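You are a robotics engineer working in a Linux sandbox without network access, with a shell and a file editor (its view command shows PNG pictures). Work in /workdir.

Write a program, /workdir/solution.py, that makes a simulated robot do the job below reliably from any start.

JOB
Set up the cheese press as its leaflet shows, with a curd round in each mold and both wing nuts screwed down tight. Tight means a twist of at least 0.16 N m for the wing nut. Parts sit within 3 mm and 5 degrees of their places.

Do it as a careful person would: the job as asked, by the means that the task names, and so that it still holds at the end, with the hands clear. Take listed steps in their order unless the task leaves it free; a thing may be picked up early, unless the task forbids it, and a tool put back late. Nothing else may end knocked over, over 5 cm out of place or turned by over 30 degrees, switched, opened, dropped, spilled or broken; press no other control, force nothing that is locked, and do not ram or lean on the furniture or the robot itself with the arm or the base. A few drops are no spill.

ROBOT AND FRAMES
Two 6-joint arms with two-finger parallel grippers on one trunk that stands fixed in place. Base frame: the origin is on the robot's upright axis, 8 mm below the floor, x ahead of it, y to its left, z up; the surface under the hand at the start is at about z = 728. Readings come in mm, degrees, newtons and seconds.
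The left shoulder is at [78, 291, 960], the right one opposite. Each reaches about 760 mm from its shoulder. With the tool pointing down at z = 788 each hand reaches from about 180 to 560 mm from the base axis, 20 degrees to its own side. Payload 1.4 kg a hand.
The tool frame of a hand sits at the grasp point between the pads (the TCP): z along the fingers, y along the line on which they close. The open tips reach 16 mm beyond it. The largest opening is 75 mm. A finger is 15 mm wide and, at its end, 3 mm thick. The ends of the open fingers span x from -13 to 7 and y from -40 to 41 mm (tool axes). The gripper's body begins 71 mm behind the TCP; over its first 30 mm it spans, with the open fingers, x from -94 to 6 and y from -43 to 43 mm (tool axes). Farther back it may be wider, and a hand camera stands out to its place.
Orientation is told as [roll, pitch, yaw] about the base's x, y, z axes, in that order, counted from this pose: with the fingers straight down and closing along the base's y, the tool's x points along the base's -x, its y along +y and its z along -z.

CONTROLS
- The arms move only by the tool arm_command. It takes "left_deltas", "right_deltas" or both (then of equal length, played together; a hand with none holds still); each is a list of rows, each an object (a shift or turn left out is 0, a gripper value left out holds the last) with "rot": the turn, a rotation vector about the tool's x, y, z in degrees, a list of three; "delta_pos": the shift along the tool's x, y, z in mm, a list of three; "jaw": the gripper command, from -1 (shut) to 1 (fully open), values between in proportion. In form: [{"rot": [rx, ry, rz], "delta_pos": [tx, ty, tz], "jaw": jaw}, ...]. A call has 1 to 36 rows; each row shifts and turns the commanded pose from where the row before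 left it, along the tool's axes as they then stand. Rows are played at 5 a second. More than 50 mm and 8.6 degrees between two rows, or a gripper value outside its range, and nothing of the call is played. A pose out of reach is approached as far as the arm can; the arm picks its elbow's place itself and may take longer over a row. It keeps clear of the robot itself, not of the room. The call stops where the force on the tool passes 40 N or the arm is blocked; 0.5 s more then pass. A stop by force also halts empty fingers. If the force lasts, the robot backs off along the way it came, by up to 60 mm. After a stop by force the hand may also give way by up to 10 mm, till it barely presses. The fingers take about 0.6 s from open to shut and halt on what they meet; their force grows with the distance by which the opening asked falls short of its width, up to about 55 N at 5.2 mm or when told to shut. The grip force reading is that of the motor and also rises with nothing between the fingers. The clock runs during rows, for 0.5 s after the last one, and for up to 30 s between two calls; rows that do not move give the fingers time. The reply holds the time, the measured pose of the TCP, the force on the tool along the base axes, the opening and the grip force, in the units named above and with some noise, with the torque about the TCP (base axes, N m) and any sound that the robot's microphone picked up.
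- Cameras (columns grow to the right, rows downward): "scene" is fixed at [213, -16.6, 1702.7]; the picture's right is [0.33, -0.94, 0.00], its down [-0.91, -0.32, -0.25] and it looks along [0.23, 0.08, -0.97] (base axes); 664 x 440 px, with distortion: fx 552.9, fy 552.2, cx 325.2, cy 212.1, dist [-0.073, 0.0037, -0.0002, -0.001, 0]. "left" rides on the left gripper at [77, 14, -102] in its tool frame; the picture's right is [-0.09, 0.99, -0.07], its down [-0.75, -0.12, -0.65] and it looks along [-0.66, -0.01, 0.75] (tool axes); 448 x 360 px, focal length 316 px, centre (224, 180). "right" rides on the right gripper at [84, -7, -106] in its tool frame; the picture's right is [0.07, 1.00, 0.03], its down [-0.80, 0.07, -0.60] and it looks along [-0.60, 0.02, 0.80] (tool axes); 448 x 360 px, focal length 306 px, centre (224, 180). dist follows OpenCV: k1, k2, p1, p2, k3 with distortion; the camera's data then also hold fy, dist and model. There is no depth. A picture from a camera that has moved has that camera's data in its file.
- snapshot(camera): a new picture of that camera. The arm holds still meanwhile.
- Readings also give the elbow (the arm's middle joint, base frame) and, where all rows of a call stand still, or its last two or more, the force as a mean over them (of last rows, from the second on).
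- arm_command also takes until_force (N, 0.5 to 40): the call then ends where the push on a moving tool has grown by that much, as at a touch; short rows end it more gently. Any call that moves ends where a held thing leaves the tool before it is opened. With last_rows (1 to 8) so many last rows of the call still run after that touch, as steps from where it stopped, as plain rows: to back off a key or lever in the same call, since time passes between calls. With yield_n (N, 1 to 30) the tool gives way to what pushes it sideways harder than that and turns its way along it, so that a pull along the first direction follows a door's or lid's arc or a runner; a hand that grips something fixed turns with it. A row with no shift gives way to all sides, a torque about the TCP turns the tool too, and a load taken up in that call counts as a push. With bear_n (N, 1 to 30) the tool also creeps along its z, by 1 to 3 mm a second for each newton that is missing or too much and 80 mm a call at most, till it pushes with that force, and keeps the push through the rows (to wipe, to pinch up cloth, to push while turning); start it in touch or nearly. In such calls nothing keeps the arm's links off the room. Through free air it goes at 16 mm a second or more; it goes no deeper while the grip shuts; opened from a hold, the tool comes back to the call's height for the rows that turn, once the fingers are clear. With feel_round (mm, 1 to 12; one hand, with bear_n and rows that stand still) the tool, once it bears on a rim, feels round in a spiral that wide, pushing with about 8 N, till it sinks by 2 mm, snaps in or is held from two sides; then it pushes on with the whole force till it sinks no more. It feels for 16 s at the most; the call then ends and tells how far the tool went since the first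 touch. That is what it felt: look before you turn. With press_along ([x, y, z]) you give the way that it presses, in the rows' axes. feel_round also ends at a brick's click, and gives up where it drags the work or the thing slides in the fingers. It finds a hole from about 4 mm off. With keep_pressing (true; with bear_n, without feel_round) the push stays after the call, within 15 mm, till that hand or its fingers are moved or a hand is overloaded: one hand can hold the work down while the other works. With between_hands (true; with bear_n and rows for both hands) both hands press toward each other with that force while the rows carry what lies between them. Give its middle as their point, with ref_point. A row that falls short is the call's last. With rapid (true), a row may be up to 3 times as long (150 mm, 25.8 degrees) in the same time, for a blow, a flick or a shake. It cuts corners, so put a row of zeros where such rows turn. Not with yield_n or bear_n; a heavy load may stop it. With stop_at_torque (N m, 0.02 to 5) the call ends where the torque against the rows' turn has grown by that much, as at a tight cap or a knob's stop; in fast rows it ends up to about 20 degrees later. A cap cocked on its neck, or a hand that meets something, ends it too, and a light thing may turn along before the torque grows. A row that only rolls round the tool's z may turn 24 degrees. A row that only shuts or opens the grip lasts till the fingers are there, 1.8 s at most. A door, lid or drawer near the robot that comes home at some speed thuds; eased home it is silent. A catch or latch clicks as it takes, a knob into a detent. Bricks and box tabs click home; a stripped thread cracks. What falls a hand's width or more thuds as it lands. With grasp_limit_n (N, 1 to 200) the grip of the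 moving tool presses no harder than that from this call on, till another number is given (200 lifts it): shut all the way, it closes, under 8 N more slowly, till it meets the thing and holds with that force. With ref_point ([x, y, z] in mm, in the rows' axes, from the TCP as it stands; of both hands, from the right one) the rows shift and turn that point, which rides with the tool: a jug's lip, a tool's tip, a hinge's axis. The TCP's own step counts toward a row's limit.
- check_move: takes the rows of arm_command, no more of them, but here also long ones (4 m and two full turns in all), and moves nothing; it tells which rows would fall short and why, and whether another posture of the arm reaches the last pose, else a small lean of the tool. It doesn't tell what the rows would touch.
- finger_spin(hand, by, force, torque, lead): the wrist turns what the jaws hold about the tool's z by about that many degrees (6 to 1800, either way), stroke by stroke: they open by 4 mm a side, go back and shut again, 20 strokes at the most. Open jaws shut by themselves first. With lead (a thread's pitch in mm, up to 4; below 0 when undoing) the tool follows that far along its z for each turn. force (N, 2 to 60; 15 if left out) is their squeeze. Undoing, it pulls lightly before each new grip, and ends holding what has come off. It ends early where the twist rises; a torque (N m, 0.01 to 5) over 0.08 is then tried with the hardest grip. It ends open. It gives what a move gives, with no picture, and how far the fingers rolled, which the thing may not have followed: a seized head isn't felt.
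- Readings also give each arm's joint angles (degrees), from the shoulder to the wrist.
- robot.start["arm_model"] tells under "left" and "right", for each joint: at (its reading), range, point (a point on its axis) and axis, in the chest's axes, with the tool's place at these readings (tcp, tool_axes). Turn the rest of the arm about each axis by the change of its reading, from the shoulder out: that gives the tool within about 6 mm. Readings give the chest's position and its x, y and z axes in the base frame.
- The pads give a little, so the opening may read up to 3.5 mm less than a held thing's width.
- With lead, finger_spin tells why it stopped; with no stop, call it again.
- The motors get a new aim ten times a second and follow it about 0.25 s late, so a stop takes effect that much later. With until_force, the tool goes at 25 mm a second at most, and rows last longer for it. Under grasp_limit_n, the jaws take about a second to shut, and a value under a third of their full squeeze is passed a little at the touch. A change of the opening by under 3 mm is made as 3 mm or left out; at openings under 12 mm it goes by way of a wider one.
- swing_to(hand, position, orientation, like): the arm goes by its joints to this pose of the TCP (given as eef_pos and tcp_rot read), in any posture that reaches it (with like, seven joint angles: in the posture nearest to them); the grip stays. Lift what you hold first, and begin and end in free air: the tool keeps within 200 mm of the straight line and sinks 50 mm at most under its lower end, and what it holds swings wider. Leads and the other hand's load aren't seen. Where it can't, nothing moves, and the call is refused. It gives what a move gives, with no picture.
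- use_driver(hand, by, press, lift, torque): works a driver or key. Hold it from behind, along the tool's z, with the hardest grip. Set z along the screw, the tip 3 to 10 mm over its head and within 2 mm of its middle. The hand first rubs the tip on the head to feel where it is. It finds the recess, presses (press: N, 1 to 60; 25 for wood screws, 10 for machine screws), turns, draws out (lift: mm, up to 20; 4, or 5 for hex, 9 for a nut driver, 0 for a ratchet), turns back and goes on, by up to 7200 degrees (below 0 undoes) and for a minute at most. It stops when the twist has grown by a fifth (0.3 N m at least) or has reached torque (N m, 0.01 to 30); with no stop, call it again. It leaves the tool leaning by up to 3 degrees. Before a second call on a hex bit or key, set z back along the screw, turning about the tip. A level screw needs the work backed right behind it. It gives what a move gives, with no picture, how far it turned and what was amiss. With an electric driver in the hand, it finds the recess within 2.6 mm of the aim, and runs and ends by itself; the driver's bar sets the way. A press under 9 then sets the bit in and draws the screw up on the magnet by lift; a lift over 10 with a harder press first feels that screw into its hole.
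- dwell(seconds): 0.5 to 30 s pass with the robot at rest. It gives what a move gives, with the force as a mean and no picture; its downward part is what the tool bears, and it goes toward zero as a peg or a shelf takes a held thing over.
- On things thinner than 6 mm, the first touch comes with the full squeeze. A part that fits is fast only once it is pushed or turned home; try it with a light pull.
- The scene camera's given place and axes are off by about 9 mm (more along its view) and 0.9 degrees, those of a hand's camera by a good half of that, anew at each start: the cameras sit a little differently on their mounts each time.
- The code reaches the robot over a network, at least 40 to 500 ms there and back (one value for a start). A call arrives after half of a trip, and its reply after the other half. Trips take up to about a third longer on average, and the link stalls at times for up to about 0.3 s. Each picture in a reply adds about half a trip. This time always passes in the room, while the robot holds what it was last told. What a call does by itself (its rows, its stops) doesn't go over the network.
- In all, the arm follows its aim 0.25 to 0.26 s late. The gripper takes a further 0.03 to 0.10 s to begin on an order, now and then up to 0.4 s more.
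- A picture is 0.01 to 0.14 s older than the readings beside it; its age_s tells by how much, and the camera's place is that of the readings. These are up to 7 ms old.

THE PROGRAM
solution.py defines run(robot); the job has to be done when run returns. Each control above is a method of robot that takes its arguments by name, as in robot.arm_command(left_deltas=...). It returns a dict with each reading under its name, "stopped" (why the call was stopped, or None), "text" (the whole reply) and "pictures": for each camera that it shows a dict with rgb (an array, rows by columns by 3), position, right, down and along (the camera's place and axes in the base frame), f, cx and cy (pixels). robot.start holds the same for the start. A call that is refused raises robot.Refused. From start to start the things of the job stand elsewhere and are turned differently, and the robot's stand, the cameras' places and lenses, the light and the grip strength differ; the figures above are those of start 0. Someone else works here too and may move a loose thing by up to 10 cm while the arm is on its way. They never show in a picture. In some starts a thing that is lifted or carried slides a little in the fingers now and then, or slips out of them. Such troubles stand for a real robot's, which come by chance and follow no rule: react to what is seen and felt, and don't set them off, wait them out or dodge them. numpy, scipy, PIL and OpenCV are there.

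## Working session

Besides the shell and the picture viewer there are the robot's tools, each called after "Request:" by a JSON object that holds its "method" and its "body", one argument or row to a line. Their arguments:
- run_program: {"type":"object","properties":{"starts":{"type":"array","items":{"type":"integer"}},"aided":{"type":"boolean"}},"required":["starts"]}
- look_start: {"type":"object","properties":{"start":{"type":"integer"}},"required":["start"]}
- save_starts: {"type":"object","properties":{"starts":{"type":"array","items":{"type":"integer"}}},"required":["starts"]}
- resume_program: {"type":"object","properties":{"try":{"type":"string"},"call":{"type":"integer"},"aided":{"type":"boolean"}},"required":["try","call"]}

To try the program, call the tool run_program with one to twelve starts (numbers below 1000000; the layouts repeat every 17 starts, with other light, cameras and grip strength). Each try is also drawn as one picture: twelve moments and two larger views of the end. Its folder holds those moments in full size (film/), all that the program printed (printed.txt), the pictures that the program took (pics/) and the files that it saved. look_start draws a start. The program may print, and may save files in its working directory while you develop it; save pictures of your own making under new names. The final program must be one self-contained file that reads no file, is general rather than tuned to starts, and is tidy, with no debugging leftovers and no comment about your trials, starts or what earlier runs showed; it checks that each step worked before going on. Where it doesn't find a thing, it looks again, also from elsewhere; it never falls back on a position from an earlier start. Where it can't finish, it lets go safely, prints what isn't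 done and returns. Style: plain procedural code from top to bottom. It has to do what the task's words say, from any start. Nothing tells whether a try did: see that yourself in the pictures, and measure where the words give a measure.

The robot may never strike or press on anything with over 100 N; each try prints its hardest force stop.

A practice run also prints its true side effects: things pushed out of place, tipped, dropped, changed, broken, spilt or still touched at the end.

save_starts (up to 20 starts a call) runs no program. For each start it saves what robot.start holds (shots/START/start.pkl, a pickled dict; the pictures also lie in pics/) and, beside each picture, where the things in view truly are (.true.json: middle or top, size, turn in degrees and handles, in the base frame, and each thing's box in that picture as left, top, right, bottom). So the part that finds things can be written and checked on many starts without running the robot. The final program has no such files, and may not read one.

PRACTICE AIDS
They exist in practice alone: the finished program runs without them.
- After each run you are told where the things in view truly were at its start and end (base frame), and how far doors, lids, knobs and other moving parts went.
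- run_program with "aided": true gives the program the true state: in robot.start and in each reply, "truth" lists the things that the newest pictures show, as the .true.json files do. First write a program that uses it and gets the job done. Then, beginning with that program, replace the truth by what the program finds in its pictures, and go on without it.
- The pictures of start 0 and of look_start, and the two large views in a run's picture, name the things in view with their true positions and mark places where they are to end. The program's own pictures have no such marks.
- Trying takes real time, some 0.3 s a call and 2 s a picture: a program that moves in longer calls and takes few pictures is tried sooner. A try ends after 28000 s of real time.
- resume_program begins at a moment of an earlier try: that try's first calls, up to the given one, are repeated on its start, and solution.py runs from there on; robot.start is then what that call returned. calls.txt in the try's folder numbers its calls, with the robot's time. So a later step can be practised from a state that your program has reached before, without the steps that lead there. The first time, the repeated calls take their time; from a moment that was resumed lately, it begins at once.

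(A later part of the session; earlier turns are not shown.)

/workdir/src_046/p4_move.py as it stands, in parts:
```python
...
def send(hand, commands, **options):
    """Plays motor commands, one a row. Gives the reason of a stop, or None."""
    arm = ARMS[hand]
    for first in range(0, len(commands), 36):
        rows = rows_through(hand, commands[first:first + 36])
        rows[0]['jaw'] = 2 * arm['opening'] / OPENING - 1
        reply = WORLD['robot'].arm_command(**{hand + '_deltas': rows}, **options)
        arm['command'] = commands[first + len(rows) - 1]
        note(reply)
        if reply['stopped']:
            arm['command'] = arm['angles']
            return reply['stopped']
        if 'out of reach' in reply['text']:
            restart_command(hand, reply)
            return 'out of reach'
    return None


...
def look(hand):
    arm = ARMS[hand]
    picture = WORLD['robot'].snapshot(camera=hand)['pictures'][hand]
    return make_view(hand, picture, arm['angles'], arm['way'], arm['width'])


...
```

```bash
cd /workdir/src; sed -n 172,261p p6*.py; cd ../runs/046_start220; ls pics/*.png | sed 's/pics\///; s/.png//' | sort -n | tr '\n' ' ' | sed 's/_left/L/g; s/_right/R/g' | cut -c1-3500; echo; awk 'NR%50==0' calls.txt | tr '\n' ';' | sed 's/ arm_command//g; s/ snapshot//g'
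```

```text
    return frame(place, rotation @ DOWN) @ frame([-np.interp(depth, [0, 13], [-2, 2]), 0, -depth])


# Where each kind is held: place, depth between the fingers, turn of the hand, width, handicap.
HANDLES = {
    'base': [((ROD_X, 0, z), -2, turn(Z * spin), 2 * ROD_RADIUS, 3 * abs(np.cos(np.radians(spin))))
             for z in (110, 150) for spin in range(0, 360, 30)],
    'pan': [((x, 36.2, 10), 11, turn(Z * spin), 3, abs(x) / 8) for x in range(-32, 33, 8) for spin in (0, 180)],
    'bar': [((x, 0, 10), 8, turn(0 * Z), 30.6, abs(x) / 8) for x in range(-36, 37, 12)],
    'curd': [((0, 0, 22), depth, turn(0 * Z), 46, depth / 3) for depth in (6, 12)],
    'mold': [((0, 0, z), 6, turn(0 * Z), 55.7, (46 - z) / 7) for z in (46, 32)],
    'follower': [((0, 0, 32), 7, turn(0 * Z), 22, 0)],
    'spring': [((0, 0, z), depth, turn(0 * Z), 17, depth / 2) for z, depth in ((15, 8), (15, 12))],
    'washer': [((0, 0, 5.2), 12.5, turn(0 * Z), 24, 0)],
    'nut': [((0, 0, 14.4), 8, turn(Z * 90), WING_SPAN, 0), ((0, 0, 5.5), 12.5, turn(0 * Z), 15.5, 3),
            *[((0, 0, 5.8), 12, turn(X * 90) @ turn(Z * spin), OVER_HUB, 0) for spin in (0, 180)]]}
STEEPEST = {'pan': 30, 'bar': 40, 'washer': 50, 'nut': 50, 'base': 80}


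def grips(thing):
    """The ways to hold a thing: the tool's pose in its frame, the width held, and a handicap.

    For a thing that is awkward to get at, skewed copies of them are added.
    """
    kind = thing['kind']
    steepest, scale = STEEPEST.get(kind, 110), WORLD['scale']
    skews = [np.zeros(6), *np.random.default_rng(0).uniform(-1, 1, (24 * thing['awkward'], 6))]
    pitches, found = range(-steepest, steepest + 1, 5 if steepest == 50 else 10), []
    for (place, depth, rotation, width, handicap), pitch, skew in itertools.product(HANDLES[kind], pitches, skews):
        askew = turn(Y * pitch) @ turn(skew[:3] * [14, 5, 4 if width == WING_SPAN else 14])
        grip = grip_on(np.array(place) * scale, depth, rotation @ askew) @ frame(skew[3:] * [2, 0, 2])
        found.append((grip, width * scale, handicap + abs(pitch) / (30 if kind == 'base' else 10) + 3 * norm(skew)))
    return [np.array(column) for column in zip(*found)]


def symmetries(thing):
    """The turns in its own frame that leave a thing looking the same."""
    kind, centre = thing['kind'], SHAPES[thing['kind']]['middle'] * Z * thing['size']
    spins = range(0, 360, 15 if is_round(kind) else 180)
    flips = (0, 180) if kind in ('bar', 'curd', 'mold', 'spring', 'washer') else (0,)
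    return np.array([frame(centre, turn(Z * spin) @ turn(X * flip)) @ frame(-centre)
                     for flip in flips for spin in spins])


def way_out(tools):
    """The direction in which open fingers leave a thing: between upward and backward."""
    closing = tools[..., :3, 1]
    return unit(Z - closing * closing[..., 2:] - tools[..., :3, 2])


def shifted(poses, shift):
    moved = poses.copy()
    moved[..., :3, 3] += shift
    return moved


def rate_tools(hand, stages, opening, things):
    """How good each of many tool poses is; stages holds them and the poses that the hand passes with them."""
    postures = posture_for(hand, np.array(stages))
    spare = room(hand, postures).min(0)
    gaps = np.where(spare > 0, 7.0, -4)
    for stage in postures:
        left = np.flatnonzero(gaps > -4)
        for batch in (left[first:first + 2000] for first in range(0, len(left), 2000)):
            gaps[batch] = np.minimum(gaps[batch], clearance(hand, stage[batch], opening, things, False))
    worth = -12 * np.exp(-gaps / 2.5) - 12 / (np.clip(spare, 0, 12) + 2) - abs(postures[..., 5].mean(0)) / 120
    return np.where(gaps > -4, worth, -np.inf)


def rate_grips(hand, thing, poses, moves, slack, things, wanted=True):
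    """For each wanted grip on a thing at any of these poses: the best tool pose and its worth.

    The fingers stand open by slack; the hand makes the given moves, or goes along its way out if none.
    """
    holds, widths, _ = grips(thing)
    copies = (np.array(poses)[:, None] @ symmetries(thing)).reshape(-1, 4, 4)
    tools = copies @ holds[:, None]
    worth = np.full(tools.shape[:2], -np.inf)
    for width in np.unique(widths):
        chosen = ((widths == width) & wanted)[:, None] & (tools[..., 2, 2] < -0.1)
        some = tools[chosen]
        stages = [move @ some for move in moves] or [shifted(some, back * way_out(some)) for back in (0, 15, 45)]
        worth[chosen] = rate_tools(hand, stages, min(width + slack, OPENING), things)
    if not moves:
        worth -= 8 * screened(middle(thing) - 10 * X, (tools @ mount(hand))[..., :3, 3] + 15 * Z)
        for tried in ARMS[hand]['tried']:
            worth -= 5 * (norm((tools - tried) * [50, 50, 50, 1], axis=(-2, -1)) < 35)
    return tools[np.arange(len(tools)), worth.argmax(1)], worth.max(1)


000L 000R 000_scene 005L 007L 010L 012L 015L 017L 020L 022L 025L 027L 030L 032L 036R 038R 041R 043R 046R 049R 051R 054R 056R 059R 061R 064R 072L 074L 082L 085L 095L 096R 099L 101L 109L 111L 120L 121R 123L 126L 133L 136L 145L 146R 150R 152R 157R 161R 169R 170L 173R 175R 180R 183R 185L 187L 194R 206L 208L 210L 212L 214L 217L 219L 221L 223L 225L 229R 231R 233R 235R 237R 239R 242R 244R 246R 248R 250R 254L 256L 263L 265L 268R 270R 276L 277R 281R 289R 290L 293L 295L 302L 305R 306L 314L 315R 319L 321L 326L 331R 333L 334R 335L 336R 338L 339R 342L 343R 346L 347R 358L 359R 362L 364L 371L 375L 376R 379L 380R 383L 384R 388L 389R 392L 394L 402L 404L 406L 408L 418L 420L 422L 424L 426L 428L 430L 432L 434L 436L 439L 442R 444R 446R 448R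 450R 452R 454R 456R 458R 460R 462R 465R 468L 470L 473R 475R 479L 481L 483L 486L 488L 497L 499L 501L 503L 505L 507L 509L 511L 514L 516L 518L 520L 523R 525R 527R 529R 531R 533R 535R 537R 539R 541R 543R 547L 549L 552R 554R 558R 560R 565R 568R 569L 572R 573L 576R 577L 582R 587R 595R 596L 598R 600R 602R 604R 610L 612L 614L 616L 618L 621L 623L 625L 627L 629L 631L 633L 636R 638R 640R 642R 644R 646R 648R 650R 652R 654R 656R 660L 662L 665R 667R 670L 672L 674L 677L 679L 688L 690L 692L 694L 696L 698L 700L 702L 704L 706L 708L 710L 713R 715R 717R 720R 722R 724R 726R 728R 730R 732R 734R 736R 739L 741L 744R 746R 750L 752L 759L 761L 763L 765L 774L 776L 778L 780L 782L 784L 786L 788L 790L 792L 794L 797L 800R 802R 804R 806R 808R 810R 812R 814R 816R 818R 820R 823L 825L 828R 830R 834L 836L 838L 840L 842L 851L 853L 855L 857L 859L 861L 863L 865L 867L 869L 871L 873L 876R 878R 880R 882R 884R 887R 889R 891R 893R 895R 897R 900L 902L 905R 907R 911L 913L 918L 921L 922R 925L 926R 929L 930R 933L 934R 937L 938R 941L 942R 945L 946R 949L 950R 953L 954R 957L 958R 961L 962R 965L 966R 969L 970R 974L 975R 978L 980L 988L 991L 992R 995L 996R 999L 1000R 1003L 1004R 1007L 1008R 1011L 1012R 1015L 1016R 1020L 1021R 1024L 1026L 1033L 1036L 1037R 1040L 1041R 1044L 1045R 1048L 1049R 1053L 1054R 1058L 1059R 1062L 1064L 1069L 1072L 1073R 1076L 1077R 1081L 1082R 1085L 1087L 1092L 1095L 1096R 1099L 1100R 1104L 1105R 1108L 1110L 1116L 1120L 1121R 1124L 1125R 1128L 1129R 1132L 1133R 1137L 1138R 1141L 1143L 1150L 1153L 1154R 1157L 1158R 1161L 1162R 1165L 1166R 1169L 1170R 1173L 1174R 1177L 1178R 1181L 1182R 1186L 1187R 1190L 1192L 1199L 1203L 1204R 1207L 1208R 1212L 1213R 1216L 1218L 1225L 1228L 1229R 1232L 1233R 1236L 1237R 1240L 1241R 1245L 1246R 1249L 1251L 1258L 1261L 1262R 1265L 1266R 1269L 1270R 1274L 1275R 1279L 1281L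 1288L 1291L 1292R 1295L 1296R 1299L 1300R 1303L 1304R 1308L 1309R 1312L 1314L 1320L 1323L 1324R 1327L 1328R 1332L 1333R 1336L 1338L 1345L 1348L 1349R 1352L 1353R 1357L 1358R 1361L 1362R 1366L 1367R 1370L 1372L 1378L 1381L 1382R 1385L 1386R 1390L 1391R 1402L 1404L 1406L 1408L 1410L 1412L 1414L 1416L 1418L 1420L 1422L 1425R 1427R 1429R 1431R 1433R 1436R 1438R 1440R 1442R 1444R 1446R 1448R 1451L 1453L 1456R 1458R 1461L 1463L 1471L 1473L 1475L 1477L 1487L 1489L 1491L 1493L 1495L 1497L 1499L 1501L 1503L 1505L 1507L 1509L 1512R 1514R 1516R 1518R 1520R 1522R 1524R 1526R 1528R 1530R 1532R 1534R 1537L 1539L 1542R 1544R 1548L 1550L 1552L 1554L 1556L 1565L 1567L 1569L 1571L 1573L 1575L 1577L 1579L 1581L 1583L 1585L 1588R 1590R 1592R 1594R 1596R 1598R 1600R 1602R 1604R 1606R 1608R 1611L 1613L 1616R 1618R 

50 78.6 s;100 180.1 s;150 260.4 s;200 349.8 s;250 468.3 s;300 553.9 s;350 630.3 s;400 713.8 s;450 844.2 s;500 940.5 s;550 1068.9 s;600 1151.9 s;650 1284.1 s;700 1416.9 s;750 1495.6 s;800 1627.5 s;850 1766.6 s;900 1830.5 s;950 1895.5 s;1000 1973.8 s;1050 2052.4 s;1100 2125.6 s;1150 2197.0 s;1200 2277.7 s;1250 2347.6 s;1300 2427.3 s;1350 2515.4 s;1400 2649.7 s;1450 2736.0 s;1500 2868.8 s;1550 2972.9 s;
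```

```bash
cd /workdir/dev; cat build.py; ls
```

```text
# usage: build.py [dev files] [from=run_start:ck] [upto=n]
import glob,sys,re
o=dict(a.split('=') for a in sys.argv[1:] if '=' in a); X=[a for a in sys.argv[1:] if '=' not in a]
src=''.join(open(f).read() for f in sorted(glob.glob('/workdir/src/p*.py')))
R=None
if 'from' in o:
    d,c=o['from'].split(':'); d=sorted(glob.glob('/workdir/runs/*'+d+'*'))[-1]; R=f'{d}/ck{c}.pkl'
    print(d,re.findall(r'ck%s=\d+'%c,open(d+'/log.txt').read()))
if X: src+=f'RESUME={R!r}; UPTO={o.get("upto",26)}; MISHAPS={o.get("mis",3)}\n'
for x in X: src+=open(f'/workdir/dev/{x}.py').read()+'\n\n'
src=src.rstrip('\n')+'\n'
compile(src,'solution.py','exec'); open('/workdir/solution.py','w').write(src); print(src.count('\n'),'lines')
alldry.sh
ba.py
ba1.pkl
ba12.pkl
ba15.pkl
ba2.py
ba3.py
ba7.pkl
build.py
cache
cal1.pkl
cal12.pkl
cal15.pkl
cal7.pkl
ck.py
cmp.py
common.py
dims.py
dims2.py
dry.py
e.py
e1.py
e10.py
e11.py
e12.py
e13.py
e14.py
e15.py
e16.py
e17.py
e18.py
e19.py
e2.py
e20.py
e3.py
e9.py
ed.py
final.py
final_046.py
kin.py
lg.sh
lib.py
log.txt
logf.py
m0.png
m1.png
m2.png
mks.py
mont.py
pic.py
probe.py
rec.py
rp.py
sh.py
sm.py
t1.py
t10.py
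t11.py
t12.py
t13.py
t14.py
t15.pkl
t15.py
t16.py
t17.py
t18.py
t19.py
t2.py
t20.py
t21.py
t22.py
t23.py
t3.py
t30.py
t31.py
t32.py
t33.py
t34.py
t35.py
t36.py
t37.py
t4.py
t40.py
t41.py
t42.py
t43.py
t44.py
t45.py
t46.py
t47.py
t48.py
t49.py
t5.py
t50.py
t51.py
t52.py
t53.py
t54.py
t55.py
t56.py
t57.py
t6.py
t60.py
t61.py
t62.py
t63.py
t64.py
t65.py
t66.py
t67.py
t68.py
t69.py
t7.py
t70.py
t71.py
t72.py
t73.py
t74.py
t75.py
t8.py
t9.py
tr.py
v.png
v1.png
v102.png
v108.png
v15.pkl
x1.py
x2.py
x3.py
x4.py
x5.py
x6.py
x7.py
x8.py
x9.py
```

```bash
cd /workdir/dev; cat mont.py; echo ----; cat logf.py; echo ----; cat rec.py; echo ---; cat rp.py; echo ---; cat x6.py; echo; cat dry.py | head -70; cat ../runs/046_start220/pics/392_left.json
```

```text
import sys,cv2,numpy as np,os
# mont.py out cols scale files...
out,cols,sc=sys.argv[1],int(sys.argv[2]),float(sys.argv[3])
ims=[]
for f in sys.argv[4:]:
    im=cv2.imread(f); im=cv2.resize(im,(int(448*sc),int(360*sc)),interpolation=cv2.INTER_CUBIC if im.shape[1]<448*sc else cv2.INTER_AREA)
    cv2.putText(im,os.path.basename(f)[:-4],(4,im.shape[0]-6),0,.5,(0,255,0),1); ims.append(im)
while len(ims)%cols: ims.append(ims[0]*0)
cv2.imwrite(out,np.vstack([np.hstack(ims[i:i+cols]) for i in range(0,len(ims),cols)]))
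----
SHOWN=[]
def log(*a,show=None):
    R=WORLD.get('robot'); i=R.__dict__.get('i',len(R.log)) if R else 0
    line=' '.join(['[%d %.0fs]'%(i,R.clock if R else 0)]+[('['+' '.join(('%.1f' if abs(x).max()>1 and x.dtype.kind=='f' else '%.2f' if x.dtype.kind=='f' else '%d')%y for y in x.ravel())+']') if isinstance(x,np.ndarray) else '%.2f'%x if isinstance(x,float) else str(x) for x in a])
    if R and 'i' not in R.__dict__: open('log.txt','a').write(line+'\n')
    elif not WORLD.get('quiet'): print(line,flush=True)
    if show and R: SHOWN.append((i,a[0],[dict({k:v[k] for k in('f','centre','hand','tool','width','other')},pose=v.get('fitted',v['pose']),jpg=cv2.imencode('.jpg',v['rgb'],[1,97])[1]) for v in show[0]],[{k:x for k,x in t.items() if k not in('views','rides')} for t in show[1]]))
----
import pickle as _pk, time as _time, traceback as _tb
np.set_printoptions(precision=2,suppress=True,linewidth=200)
class Rec:
    def __init__(s,r):
        s.r=r; s.start=r.start; s.Refused=r.Refused; s.log=[]; s.clock=0; s.truth=r.start.get('truth'); s.wait=0
    def __getattr__(s,name):
        def call(**k):
            t=_time.time()
            try: out=getattr(s.r,name)(**k)
            except s.r.Refused as e:
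                s.log.append((name,k,str(e))); print('REFUSED',name,e); raise
            s.wait+=_time.time()-t
            o=dict(out); o['pictures']={c:{a:b for a,b in p.items() if a!='rgb'} for c,p in out.get('pictures',{}).items()}
            s.log.append((name,k,o)); s.clock=out.get('clock',s.clock); s.last=out; s.truth=out.get('truth') or s.truth
            extra=[l for l in out['text'].split('\n') if not l.startswith(('left_','right_','chest','clock','truth'))]
            extra=' | '.join(extra)
            if name not in('snapshot','check_move') and (out['stopped'] or any(w in extra for w in ('reach','leant','sound','heard','felt','feel','roll'))): print('   [%d %.0fs]'%(len(s.log),s.clock),name,extra[:400])
            return out
        return call
_run=run
def run(robot):
    R=Rec(robot); t=_time.time()
    try: _run(R)
    except Exception: _tb.print_exc(file=__import__('sys').stdout)
    finally:
        _pk.dump((robot.start,R.log),open('rec.pkl','wb')); _pk.dump(SHOWN,open('shown.pkl','wb')); print('real %.0f s, robot %.0f s'%(_time.time()-t,R.wait))
---
# rp.py run ck [stop]: replay one step with the current code
from lib import *
import lib,warnings,traceback; warnings.simplefilter('ignore')
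R=replay(sys.argv[1],sys.argv[2],int(sys.argv[3]) if len(sys.argv)>3 else None)
try: next_step()
except End: print('end')
except RuntimeError as e: print(e,[f.name for f in traceback.extract_tb(e.__traceback__)][2:])
---
_first_look,_next_step=first_look,next_step
def first_look(aside):
    if RESUME: return restore(WORLD['robot'],RESUME)
    _first_look(aside); WORLD['step']=0
    log('stock %.3f'%WORLD['scale'],' '.join(t['kind'][:3]+str(int(100*t['worth'])) for t in WORLD['things']))
def next_step():
    checkpoint(WORLD['step']); WORLD['step']+=1
    log('STEP',WORLD['step'],undone()[0] if WORLD['base'] else 'base')
    _next_step()
def succeeds(action,*a):
    try: action(*a); return True
    except Exception as m:
        print(f'Mishap at step {WORLD.get("step")}: {m}.'); log('MISHAP',m)
        if not isinstance(m,(RuntimeError,WORLD['robot'].Refused)): _tb.print_exc(file=__import__('sys').stdout)
        return False

# dry run of the planning with a perfect arm: dry.py dN | run:ck
from lib import *
import warnings,traceback; warnings.simplefilter('ignore')
import lib
G=lib.__dict__; G['LOAD_FRICTION']=np.zeros(6); ROWS=[0]; EXPECT={}
class Rb:
    class Refused(Exception): pass
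def _send(hand,commands,**o):
    a=ARMS[hand]; ROWS[0]+=len(commands)+4; assert np.isfinite(commands).all(),'nan'
    for r in rows_through(hand,commands): assert norm(r['delta_pos'])<50 and norm(r['rot'])<8.6,r
    a['command']=a['angles']=commands[-1]; a['friction']=np.zeros(6); a['sag']=np.zeros(6); a['load']=0
    a['width']=a['opening'] or EXPECT.get(hand,40*WORLD['scale'])
    a['posture']=true_angles(hand,a['angles'],a['way']); a['tool']=tool_at(hand,a['posture'])
    if a['held']: a['held']['pose']=a['tool']@a['hold']
    n=[t for t in WORLD['things'] if 'twists' in t and not t.get('tight')]
    a['torque']=Z*(.1+(max(0,NUT_SEAT-n[0]['height'])*3.5 if n else 0))
def _look(hand):
    a=ARMS[hand]; p=a['tool']@mount(hand); return dict(pose=p,fitted=p,hand=hand)
def _fit(things,fr,views,*a,**k):
    for t in things:
        t.update(score=.9,scores=np.ones(len(views)),shown=np.ones(len(views),int))
        if t['kind']=='nut' and WORLD['base'] and abs(in_press(t['pose'][:3,3])[2]-ROD_TOP-5)<1 and 'height' not in t: t['pose']=shifted(t['pose'],-7.5*Z)
    for v in views: v['fitted']=v['pose']
_close=close_on
def _close_on(h,t,w): EXPECT[h]=w; r=_close(h,t,w); ARMS[h]['load']=0; return r
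_sd=screw_down
def _screw(n,x): EXPECT.clear(); _sd(n,x)
def _log(*a,show=None):
    if a[0]=='take' and (VERB or a[1]=='nut' or a[-1] or float(a[6])<-14): print('  ',*a[1:],flush=True)
    if a[0] in('spots',) or VERB and a[0] in('goal','direct'): print('  ',*a)
_tv=travel
def _travel(h,*g,rest=2): WORLD['lastgoal']=g[0]; _tv(h,*g,rest=rest)
G.update(travel=_travel,send=_send,look=_look,fit=_fit,close_on=_close_on,screw_down=_screw,log=_log,coloured_right=lambda *a:1)
VERB='v' in sys.argv
for n in [a for a in sys.argv[1:] if a!='v']:
    WORLD.clear(); WORLD['level']=np.eye(4)
    if ':' in n: ck(*n.split(':'))
    else: restore(None,f'/workdir/dev/cache/p{n}.pkl')
    WORLD['robot']=Rb; print(n); t0=time.time(); ROWS[0]=0
    for h in HANDS: ARMS[h]['opening']=75; _send(h,ARMS[h]['angles'][None]) if 0 else ARMS[h].update(command=ARMS[h]['angles'])
    try:
        for _ in range(20):
            if undone(): next_step()
            if _==0: cv2.imwrite(f'/tmp/top{n}.png',topview(n)[...,::-1])
        clear_hands()
    except RuntimeError as e: print('   FAIL',undone()[0],e,[f.name for f in traceback.extract_tb(e.__traceback__)][2:])
    if undone(): pickle.dump((ARMS,{k:x for k,x in WORLD.items() if k!='robot'}),open(f'cache/pf{n}.pkl','wb'))
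    print('   cpu %.0f s, motion %.0f s, undone %d'%(time.time()-t0,ROWS[0]/5,len(undone())),flush=True)
{"position": [296.4, 115.6, 949.0], "right": [0.8617, 0.506, 0.038], "down": [0.3977, -0.7199, 0.5689], "along": [0.3152, -0.4751, -0.8215], "f": 257.0, "cx": 224.0, "cy": 180.0, "age_s": 0.025}
```

```bash
cd /workdir/dev; cat > mg.py <<'E'
import sys,cv2,numpy as np,glob
d=sorted(glob.glob('/workdir/runs/*'+sys.argv[1]+'*'))[-1]; ims=[]
for n in sys.argv[2:]:
    f=glob.glob(f'{d}/pics/{int(n):03d}_*.png')[0]; im=cv2.imread(f); im=cv2.resize(im,(448,360))
    cv2.putText(im,f.split('/')[-1][:-4],(5,20),0,0.6,(0,255,0),2); ims.append(im)
while len(ims)%4: ims.append(ims[0]*0)
cv2.imwrite('/workdir/dev/v.png',np.vstack([np.hstack(ims[i:i+4]) for i in range(0,len(ims),4)]))
E
python mg.py 046_start220 362 364 371 376 380 384 388 389 392 394 402 404
```

```text
(no output)
```

View /workdir/dev/v.png

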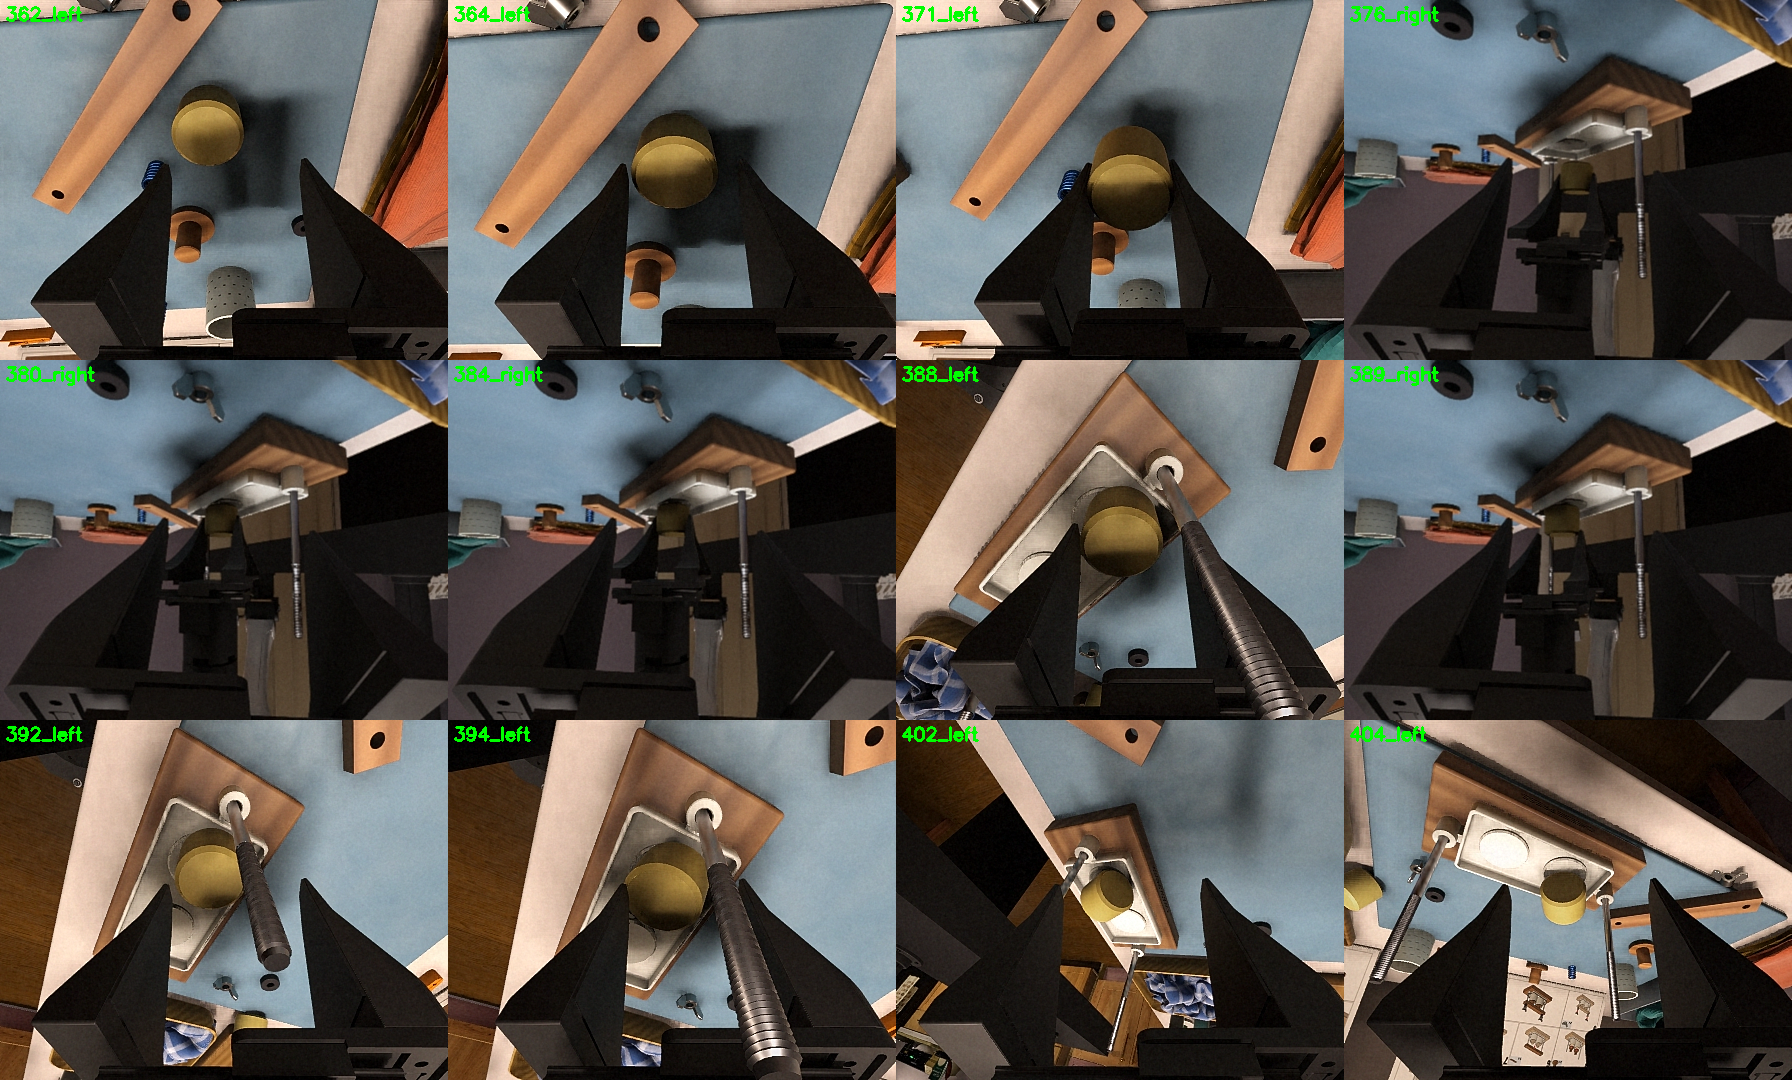

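```bash
cd /workdir/dev; cat > zm.py <<'E'
import sys,cv2,numpy as np,glob
d=sorted(glob.glob('/workdir/runs/*'+sys.argv[1]+'*'))[-1]; ims=[]
for n in sys.argv[2:]:
    n,x,y,r=(list(map(int,n.split(',')))+[224,170,100][len(n.split(','))-1:])[:4]
    f=glob.glob(f'{d}/pics/{n:03d}_*.png')[0]; im=cv2.imread(f); im=cv2.resize(cv2.getRectSubPix(im,(2*r,2*r),(x,y)),(440,440),interpolation=cv2.INTER_CUBIC)
    im=(255*(im/255.)**0.7).astype(np.uint8)
    cv2.putText(im,f.split('/')[-1][:-4],(5,20),0,0.6,(0,255,0),2); ims.append(im)
while len(ims)%4: ims.append(ims[0]*0)
cv2.imwrite('/workdir/dev/v.png',np.vstack([np.hstack(ims[i:i+4]) for i in range(0,len(ims),4)]))
E
python zm.py 046_start220 375 379 383 388 376,224,165,55 380,224,165,55 384,224,165,55 389,224,165,55; sed -n 358,410p ../runs/046_start220/calls.txt | tr '\n' ';'
```

```text
358 642.3 s arm_command;359 646.4 s arm_command;360 646.5 s snapshot;361 652.5 s arm_command;362 652.6 s snapshot;363 656.2 s arm_command;364 656.3 s snapshot;365 658.9 s arm_command;366 659.1 s snapshot;367 662.3 s arm_command;368 663.5 s arm_command;369 666.4 s arm_command;370 667.7 s arm_command;371 668.6 s arm_command;372 669.9 s arm_command;373 671.1 s arm_command;374 673.2 s arm_command;375 673.4 s snapshot;376 676.7 s arm_command;377 676.9 s snapshot;378 679.4 s arm_command;379 679.6 s snapshot;380 682.1 s arm_command;381 682.3 s snapshot;382 685.2 s arm_command;383 685.4 s snapshot;384 691.9 s arm_command;385 692.0 s snapshot;386 694.0 s arm_command;387 694.1 s snapshot;388 697.5 s arm_command;389 697.7 s snapshot;390 700.0 s arm_command;391 700.1 s snapshot;392 702.5 s arm_command;393 702.6 s snapshot;394 706.0 s arm_command;395 706.1 s snapshot;396 708.5 s arm_command;397 710.8 s arm_command;398 710.9 s snapshot;399 713.6 s arm_command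;400 713.8 s snapshot;401 717.0 s arm_command;402 717.1 s snapshot;403 719.2 s arm_command;404 719.4 s snapshot;405 721.9 s arm_command;406 722.1 s snapshot;407 726.0 s arm_command;408 726.2 s snapshot;409 730.5 s arm_command;410 730.7 s snapshot;
```

View /workdir/dev/v.png

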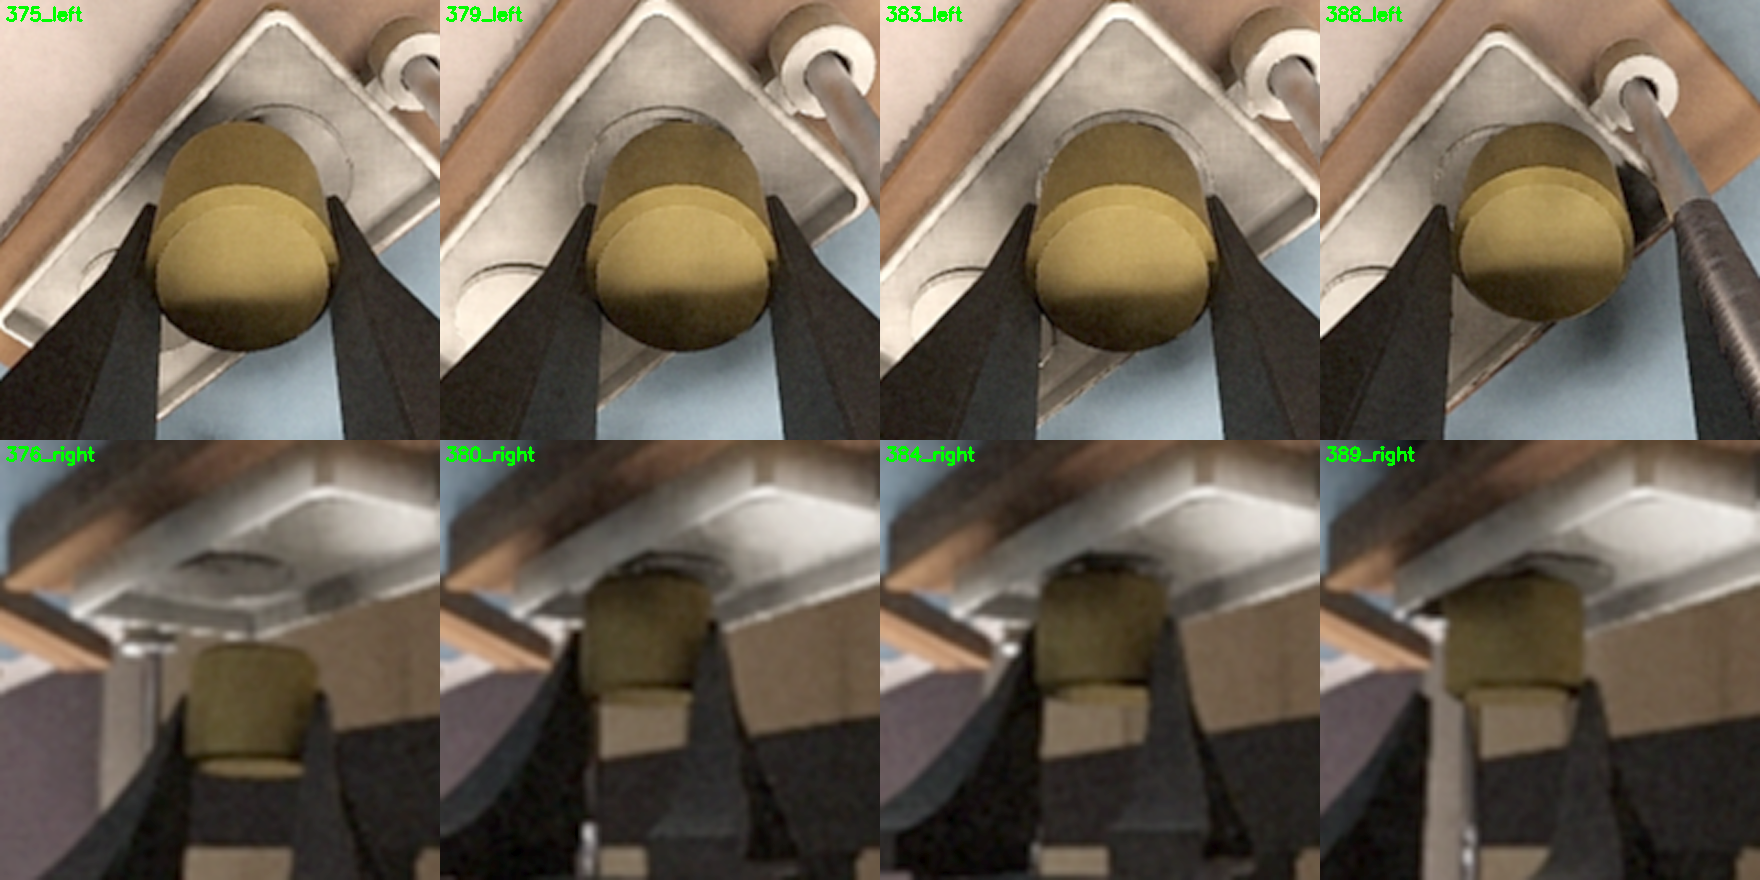

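```bash
cd /workdir/runs/046_start220/pics; for n in 371_left 375_left 379_left 383_left 388_left 392_left 394_left 384_right 389_right; do echo $n $(cat $n.json); done; cd /workdir/src; cat p4*.py; sed -n 60,182p p1*.py
```

```text
371_left {"position": [269.1, 287.5, 913.8], "right": [0.0271, 0.9992, -0.0305], "down": [0.8208, -0.0048, 0.5712], "along": [0.5706, -0.0405, -0.8202], "f": 257.0, "cx": 224.0, "cy": 180.0, "age_s": 0.048}
375_left {"position": [269.7, 87.9, 930.2], "right": [0.7188, 0.6924, -0.0631], "down": [0.6064, -0.5798, 0.5443], "along": [0.3403, -0.4295, -0.8365], "f": 257.0, "cx": 224.0, "cy": 180.0, "age_s": 0.027}
379_left {"position": [278.0, 92.6, 904.9], "right": [0.7236, 0.6888, -0.0437], "down": [0.5794, -0.5717, 0.581], "along": [0.3752, -0.4458, -0.8128], "f": 257.0, "cx": 224.0, "cy": 180.0, "age_s": 0.045}
383_left {"position": [275.4, 89.5, 904.9], "right": [0.7239, 0.688, -0.0516], "down": [0.5852, -0.5728, 0.574], "along": [0.3655, -0.4457, -0.8172], "f": 257.0, "cx": 224.0, "cy": 180.0, "age_s": 0.051}
388_left {"position": [281.7, 100.0, 929.1], "right": [0.706, 0.7082, -0.006], "down": [0.6063, -0.6, 0.5219], "along": [0.366, -0.3721, -0.853], "f": 257.0, "cx": 224.0, "cy": 180.0, "age_s": 0.025}
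392_left {"position": [296.4, 115.6, 949.0], "right": [0.8617, 0.506, 0.038], "down": [0.3977, -0.7199, 0.5689], "along": [0.3152, -0.4751, -0.8215], "f": 257.0, "cx": 224.0, "cy": 180.0, "age_s": 0.025}
394_left {"position": [297.3, 113.7, 926.4], "right": [0.8717, 0.4893, -0.026], "down": [0.4188, -0.7166, 0.5578], "along": [0.2543, -0.4971, -0.8296], "f": 257.0, "cx": 224.0, "cy": 180.0, "age_s": 0.042}
384_right {"position": [486.1, -245.6, 855.3], "right": [-0.8733, -0.4845, 0.0514], "down": [-0.0086, 0.1208, 0.9927], "along": [-0.4872, 0.8663, -0.1097], "f": 256.4, "cx": 224.0, "cy": 180.0, "age_s": 0.019}
389_right {"position": [486.1, -245.6, 855.3], "right": [-0.8733, -0.4845, 0.0514], "down": [-0.0086, 0.1208, 0.9927], "along": [-0.4872, 0.8663, -0.1097], "f": 256.4, "cx": 224.0, "cy": 180.0, "age_s": 0.046}
# ---------------------------------------------------------------- moving an arm

# By how many degrees friction holds each joint back: unloaded, and more for each N m of load.
FRICTION = np.array([0.25, 0.29, 0.25, 0.45, 0.55, 0.55])
LOAD_FRICTION = np.array([0, 0.089, 0.08, 0.36, 0.7, 0])
STIFFNESS = np.array([80, 80, 80, 10, 10, 10])
OPENING = 75.0


def note(reply):
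    for hand, arm in ARMS.items():
        arm.update(angles=read_angles(reply, hand), width=reply[hand + '_grip_width'],
                   force=np.array(reply[hand + '_contact_force']),
                   torque=np.array(reply[hand + '_wrist_torque']))
        arm['posture'] = true_angles(hand, arm['angles'], arm['way'])
        arm['tool'] = tool_at(hand, arm['posture'])
        if arm['held']:
            thing, closing = arm['held'], arm['hold'][1, :3]
            thing['pose'] = arm['tool'] @ arm['hold']
            if thing['kind'] == 'curd':
                give = np.clip(1 - arm['width'] / (45 * WORLD['scale']), 0, 0.25)
                thing['squash'] = frame(rotation=np.eye(3) - give * np.outer(closing, closing))


def tool_at(hand, posture):
    return chain(hand, posture, foot_error(hand))[-1]


def posture_for(hand, tool):
    return inverse(hand, inv(foot_error(hand)) @ tool)


def rows_through(hand, commands):
    poses = forward(hand, np.vstack([ARMS[hand]['command'], commands]))
    return [dict(delta_pos=step[:3, 3].round(4).tolist(), rot=turn_of(step[:3, :3]).round(4).tolist())
            for step in inv(poses[:-1]) @ poses[1:]]


def send(hand, commands, **options):
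    """Plays motor commands, one a row. Gives the reason of a stop, or None."""
    arm = ARMS[hand]
    for first in range(0, len(commands), 36):
        rows = rows_through(hand, commands[first:first + 36])
        rows[0]['jaw'] = 2 * arm['opening'] / OPENING - 1
        reply = WORLD['robot'].arm_command(**{hand + '_deltas': rows}, **options)
        arm['command'] = commands[first + len(rows) - 1]
        note(reply)
        if reply['stopped']:
            arm['command'] = arm['angles']
            return reply['stopped']
        if 'out of reach' in reply['text']:
            restart_command(hand, reply)
            return 'out of reach'
    return None


def restart_command(hand, reply):
    """Makes the measured pose the commanded one, after a call that left the command unknown."""
    ARMS[hand]['command'] = read_angles(reply, hand)
    try:
        note(WORLD['robot'].swing_to(hand=hand, position=reply[hand + '_eef_pos'],
                                     orientation=reply[hand + '_tcp_rot']))
    except WORLD['robot'].Refused:
        note(reply)


def subdivide(hand, postures, step):
    """The postures of a way, without its first, with no more than step mm between two."""
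    fine = []
    for a, b in zip(postures, postures[1:]):
        tools = forward(hand, np.linspace(a, b, 9))
        moves = inv(tools[:-1]) @ tools[1:]
        turns = np.degrees(norm(moves[:, :3, :3] - np.eye(3), axis=(1, 2)) / np.sqrt(2))
        most = 8 * max(norm(moves[:, :3, 3], axis=1).max(), 5.8 * turns.max())
        fine += list(np.linspace(a, b, int(max(most, 4 * abs(b - a).max()) / step) + 2)[1:])
    return np.array(fine)


def droop(hand, posture):
    """By how much the joints give under the weight of what the hand bears."""
    arm = ARMS[hand]
    if not arm['load']:
        return 0
    links = chain(hand, posture)
    lever = np.degrees(jacobian(links, (links[-1] @ arm['hold'])[:3, 3])[2]) / 1000
    return np.degrees(arm['load'] * lever / STIFFNESS)


def follow(hand, postures, step=44, rest=2, free=True, **options):
    """Goes through true postures, leading each joint by what its friction holds it back.

    What a move in free air falls short by corrects the friction and sag expected from then on.
    """
    arm = ARMS[hand]
    commands, before = [arm['command']], arm['posture']
    for posture in subdivide(hand, [arm['posture'], *postures], step):
        arm['way'] = np.clip(arm['way'] + (posture - before) / 0.15, -1, 1)
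        before, aim = posture, motor_angles(hand, posture) + GEAR_LAG * arm['way']
        friction = arm['friction'] + LOAD_FRICTION * abs(own_weight(hand, posture))
        commands.append(np.clip(aim + friction * arm['way'] + arm['sag'] + droop(hand, posture), LOWEST, HIGHEST))
    moved = abs(aim - arm['angles']) > 0.8
    commands = subdivide(hand, commands, 48)
    stopped = send(hand, np.vstack([commands] + [commands[-1]] * rest), **options)
    if free and rest and not stopped:
        short = np.clip(aim - arm['angles'], -3, 3) * moved
        arm['sag'] = arm['sag'] + short - 0.8 * np.clip(short, -0.3, 0.3)
        arm['friction'] = arm['friction'] + 0.12 * np.clip(short, -0.4, 0.4) * arm['way']
    return stopped


def set_jaws(hand, opening, force=200):
    ARMS[hand]['opening'] = min(opening, OPENING)
    send(hand, np.tile(ARMS[hand]['command'], (3, 1)), grasp_limit_n=force)


def look(hand):
    arm = ARMS[hand]
    picture = WORLD['robot'].snapshot(camera=hand)['pictures'][hand]
    return make_view(hand, picture, arm['angles'], arm['way'], arm['width'])


def begin(robot):
    WORLD.update(robot=robot, level=np.eye(4), things=[], base=None, chance=np.random.default_rng(0))
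    for hand in HANDS:
        angles = read_angles(robot.start, hand)
        ARMS[hand] = dict(calibration=CALIBRATION, command=angles, way=np.zeros(6), friction=FRICTION,
                          sag=np.zeros(6), opening=OPENING, held=None, load=0, ahead=[], tried=[],
                          mount=inv(forward(hand, angles)) @ camera_pose(robot.start['pictures'][hand]))
    note(robot.start)


MIRROR = {'left': np.ones(6), 'right': np.array([-1, 1, 1, 1, -1, -1])}
HOME = np.array([0, -15, 22, -12, 0, 0])
PARKED = {hand: MIRROR[hand] * [24, -22, 24, -10, 0, 0] for hand in HANDS}
SURVEY = np.array([[-4, 1, 13, -13, 0, 4], [-6, 20, -8, -12, 0, -54], [-6, -4, 24, -46, -2, -93],
                   [-15, 12, 3, -29, -20, -89], [-36, 21, -3, -46, -2, -108], [-34, 41, -40, -8, -21, -27],
                   [-32, 18, -6, -13, 0, 77], [-31, 3, 12, -33, 18, 95], [-52, 33, -28, -7, 14, 50],
                   [-39, 18, -2, -6, -2, 9], [-42, -5, 23, -22, 26, 13], [-4, -10, 26, -25, -29, 10]])


def survey(aside):
    """Overlapping pictures of the whole work place from high above all things, the wrists turned aside so far."""
    views = []
    for hand in HANDS:
        follow(hand, [HOME * MIRROR[hand]])
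    for hand in HANDS:
        for posture in (SURVEY + [0, 0, 0, 0, aside, aside]) * MIRROR[hand]:
            follow(hand, [posture], rest=3)
            views.append(look(hand))
        follow(hand, [HOME * MIRROR[hand]])
    return views




# ---------------------------------------------------------------- the arms' kinematics

HANDS = ('left', 'right')
OTHER = {'left': 'right', 'right': 'left'}
SIDE = {'left': 1, 'right': -1}
JOINT_AXES = (2, 1, 1, 1, 0, 2)
LINKS = np.array([[20, 0, 0], [0, 0, 264], [245, 0, 60], [0, 0, -74], [0, 0, 0], [-44, 0, -166.3]])
LOWEST = np.array([-148, -88, -88, -178, -88, -118])
HIGHEST = np.array([148, 118, 85, -2, 88, 118])
LINK_MASSES = np.array([0, 1.47, 0.98, 0.47, 0.4, 0.7])
LINK_CENTRES = np.array([[0, 0, 0], [0, 0, 132], [120, 0, 54], [0, 0, -55], [0, 0, -5], [0, 0, -70]])
GEAR_LAG = np.array([0.13, 0.05, 0.04, 0.05, 0.06, 0.09])
# What an arm's calibration holds: joint zeros (6), the camera's shift and turn on its bracket
# (6), the joints' flex per N m (6) and play (6) under its weight, and its foot's shift (3).
CALIBRATION = np.r_[0, -.6, .5, 0, 0, 0, np.zeros(6), 0, .045, .03, .28, .6, 0, 0, .07, .06, .12, .1, 0,
                    0, 0, 0]
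CALIBRATION_SPREAD = np.r_[1.2, .5, .5, 3, 3, 3, 4, 4, 8, .35, .35, .35,
                           1e-3, .015, .02, .1, .3, 1e-3, 1e-3, .02, .02, .05, .04, 1e-3, 3, 3, 3]
JOINT_SCATTER = np.array([0.1, 0.04, 0.04, 0.05, 0.08, 0.12])

# The plate that the arms stand on juts out over the table.
PLATE_FRONT, PLATE_LOW, PLATE_HIGH = 170, 794, 865

ARMS = {}
WORLD = {}


def shoulder(hand):
    return np.array([60, 300 * SIDE[hand], 960.1])


def nearer_hand(place):
    return 'left' if place[1] > 0 else 'right'


def chain(hand, angles, foot=np.eye(4)):
    """The poses of the six links and of the tool, for one or many sets of joint angles."""
    angles = np.radians(angles)
    pose, poses = foot @ frame(shoulder(hand)), []
    for joint, axis in enumerate(JOINT_AXES):
        a, b = (axis + 1) % 3, (axis + 2) % 3
        step = np.zeros(angles.shape[:-1] + (4, 4)) + np.eye(4)
        step[..., a, a] = step[..., b, b] = np.cos(angles[..., joint])
        step[..., b, a] = np.sin(angles[..., joint])
        step[..., a, b] = -step[..., b, a]
        poses.append(pose @ step)
        pose = poses[-1] @ frame(LINKS[joint])
    return poses + [pose @ frame(rotation=DOWN)]


def forward(hand, angles):
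    return chain(hand, angles)[-1]


def inverse(hand, tool):
    """The joint angles for one or many tool poses; NaN where the arm is too short."""
    rotation = tool[..., :3, :3] @ DOWN
    wrist = tool[..., :3, 3] - rotation @ LINKS[5] - shoulder(hand)
    swing = np.arctan2(wrist[..., 1], wrist[..., 0])
    c, s = np.cos(swing)[..., None], np.sin(swing)[..., None]
    out = c * rotation[..., 0, :] + s * rotation[..., 1, :]
    across = c * rotation[..., 1, :] - s * rotation[..., 0, :]
    pitch = np.arctan2(out[..., 2], rotation[..., 2, 2])
    x = np.hypot(wrist[..., 0], wrist[..., 1]) - LINKS[0, 0] - LINKS[3, 2] * np.sin(pitch)
    z = wrist[..., 2] - LINKS[3, 2] * np.cos(pitch)
    upper, fore = norm(LINKS[1]), norm(LINKS[2])
    cosine = (x * x + z * z - upper ** 2 - fore ** 2) / (2 * upper * fore)
    bend = np.arccos(np.where(abs(cosine) <= 1, cosine, np.nan))
    lift = np.arctan2(x, z) - np.arctan2(fore * np.sin(bend), upper + fore * cosine)
    elbow = bend - np.arctan2(LINKS[2, 0], LINKS[2, 2])
    return np.degrees(np.stack([swing, lift, elbow, pitch - lift - elbow,
                                -np.arcsin(np.clip(across[..., 2], -1, 1)),
                                np.arctan2(across[..., 0], across[..., 1])], -1))


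def jacobian(links, place):
    """Shift of a point on the tool (mm) and turn of the tool (degrees) per degree of each joint."""
    axes = np.array([link[:3, axis] for link, axis in zip(links, JOINT_AXES)])
    arms = place - np.array([link[:3, 3] for link in links[:6]])
    return np.vstack([np.radians(cross(axes, arms)).T, axes.T])


def own_weight(hand, angles):
    """The torques (N m) that the arm's weight puts on its joints."""
    links, torque = chain(hand, angles), np.zeros(6)
    for k in range(1, 6):
        rise = jacobian(links, point(links[k], LINK_CENTRES[k]))[2, :k + 1]
        torque[:k + 1] -= 9.81e-3 * LINK_MASSES[k] * np.degrees(rise)
    return torque


def joint_error_terms(hand, angles):
    """The matrix that turns a calibration into true minus read joint angles at this posture."""
    torque = own_weight(hand, angles)
    return np.hstack([np.eye(6), np.zeros((6, 6)), np.diag(torque), np.diag(np.tanh(torque / 0.05)), np.zeros((6, 3))])


def foot_error(hand):
    return WORLD['level'] @ frame(ARMS[hand]['calibration'][24:27])


def true_angles(hand, read, way=0):
    return read + joint_error_terms(hand, read) @ ARMS[hand]['calibration'] - GEAR_LAG * way


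def motor_angles(hand, true):
    guess = true - ARMS[hand]['calibration'][:6]
    return guess + true - true_angles(hand, guess)


def read_angles(reply, hand):
    """The motors' angles, made finer than their rounding with the help of the tool's reading."""
    j, side = reply[hand + '_joint angles'], SIDE[hand]
    angles = np.array([-side * j[0], j[1], j[3] - 90, j[4] - 90, side * (j[5] - 90), side * j[6]])
    links = chain(hand, angles)
    place = links[-1][:3, 3]
    slope = jacobian(links, place)[:3]
    return angles + slope.T @ np.linalg.solve(slope @ slope.T + 4 * np.eye(3),
                                              reply[hand + '_eef_pos'] - place)
```

Request:
{"method": "save_starts", "body": {
  "starts": [220]
}}

```text
shots/220: start.pkl, pics/000_scene.true.json, pics/000_right.true.json, pics/000_left.true.json
```

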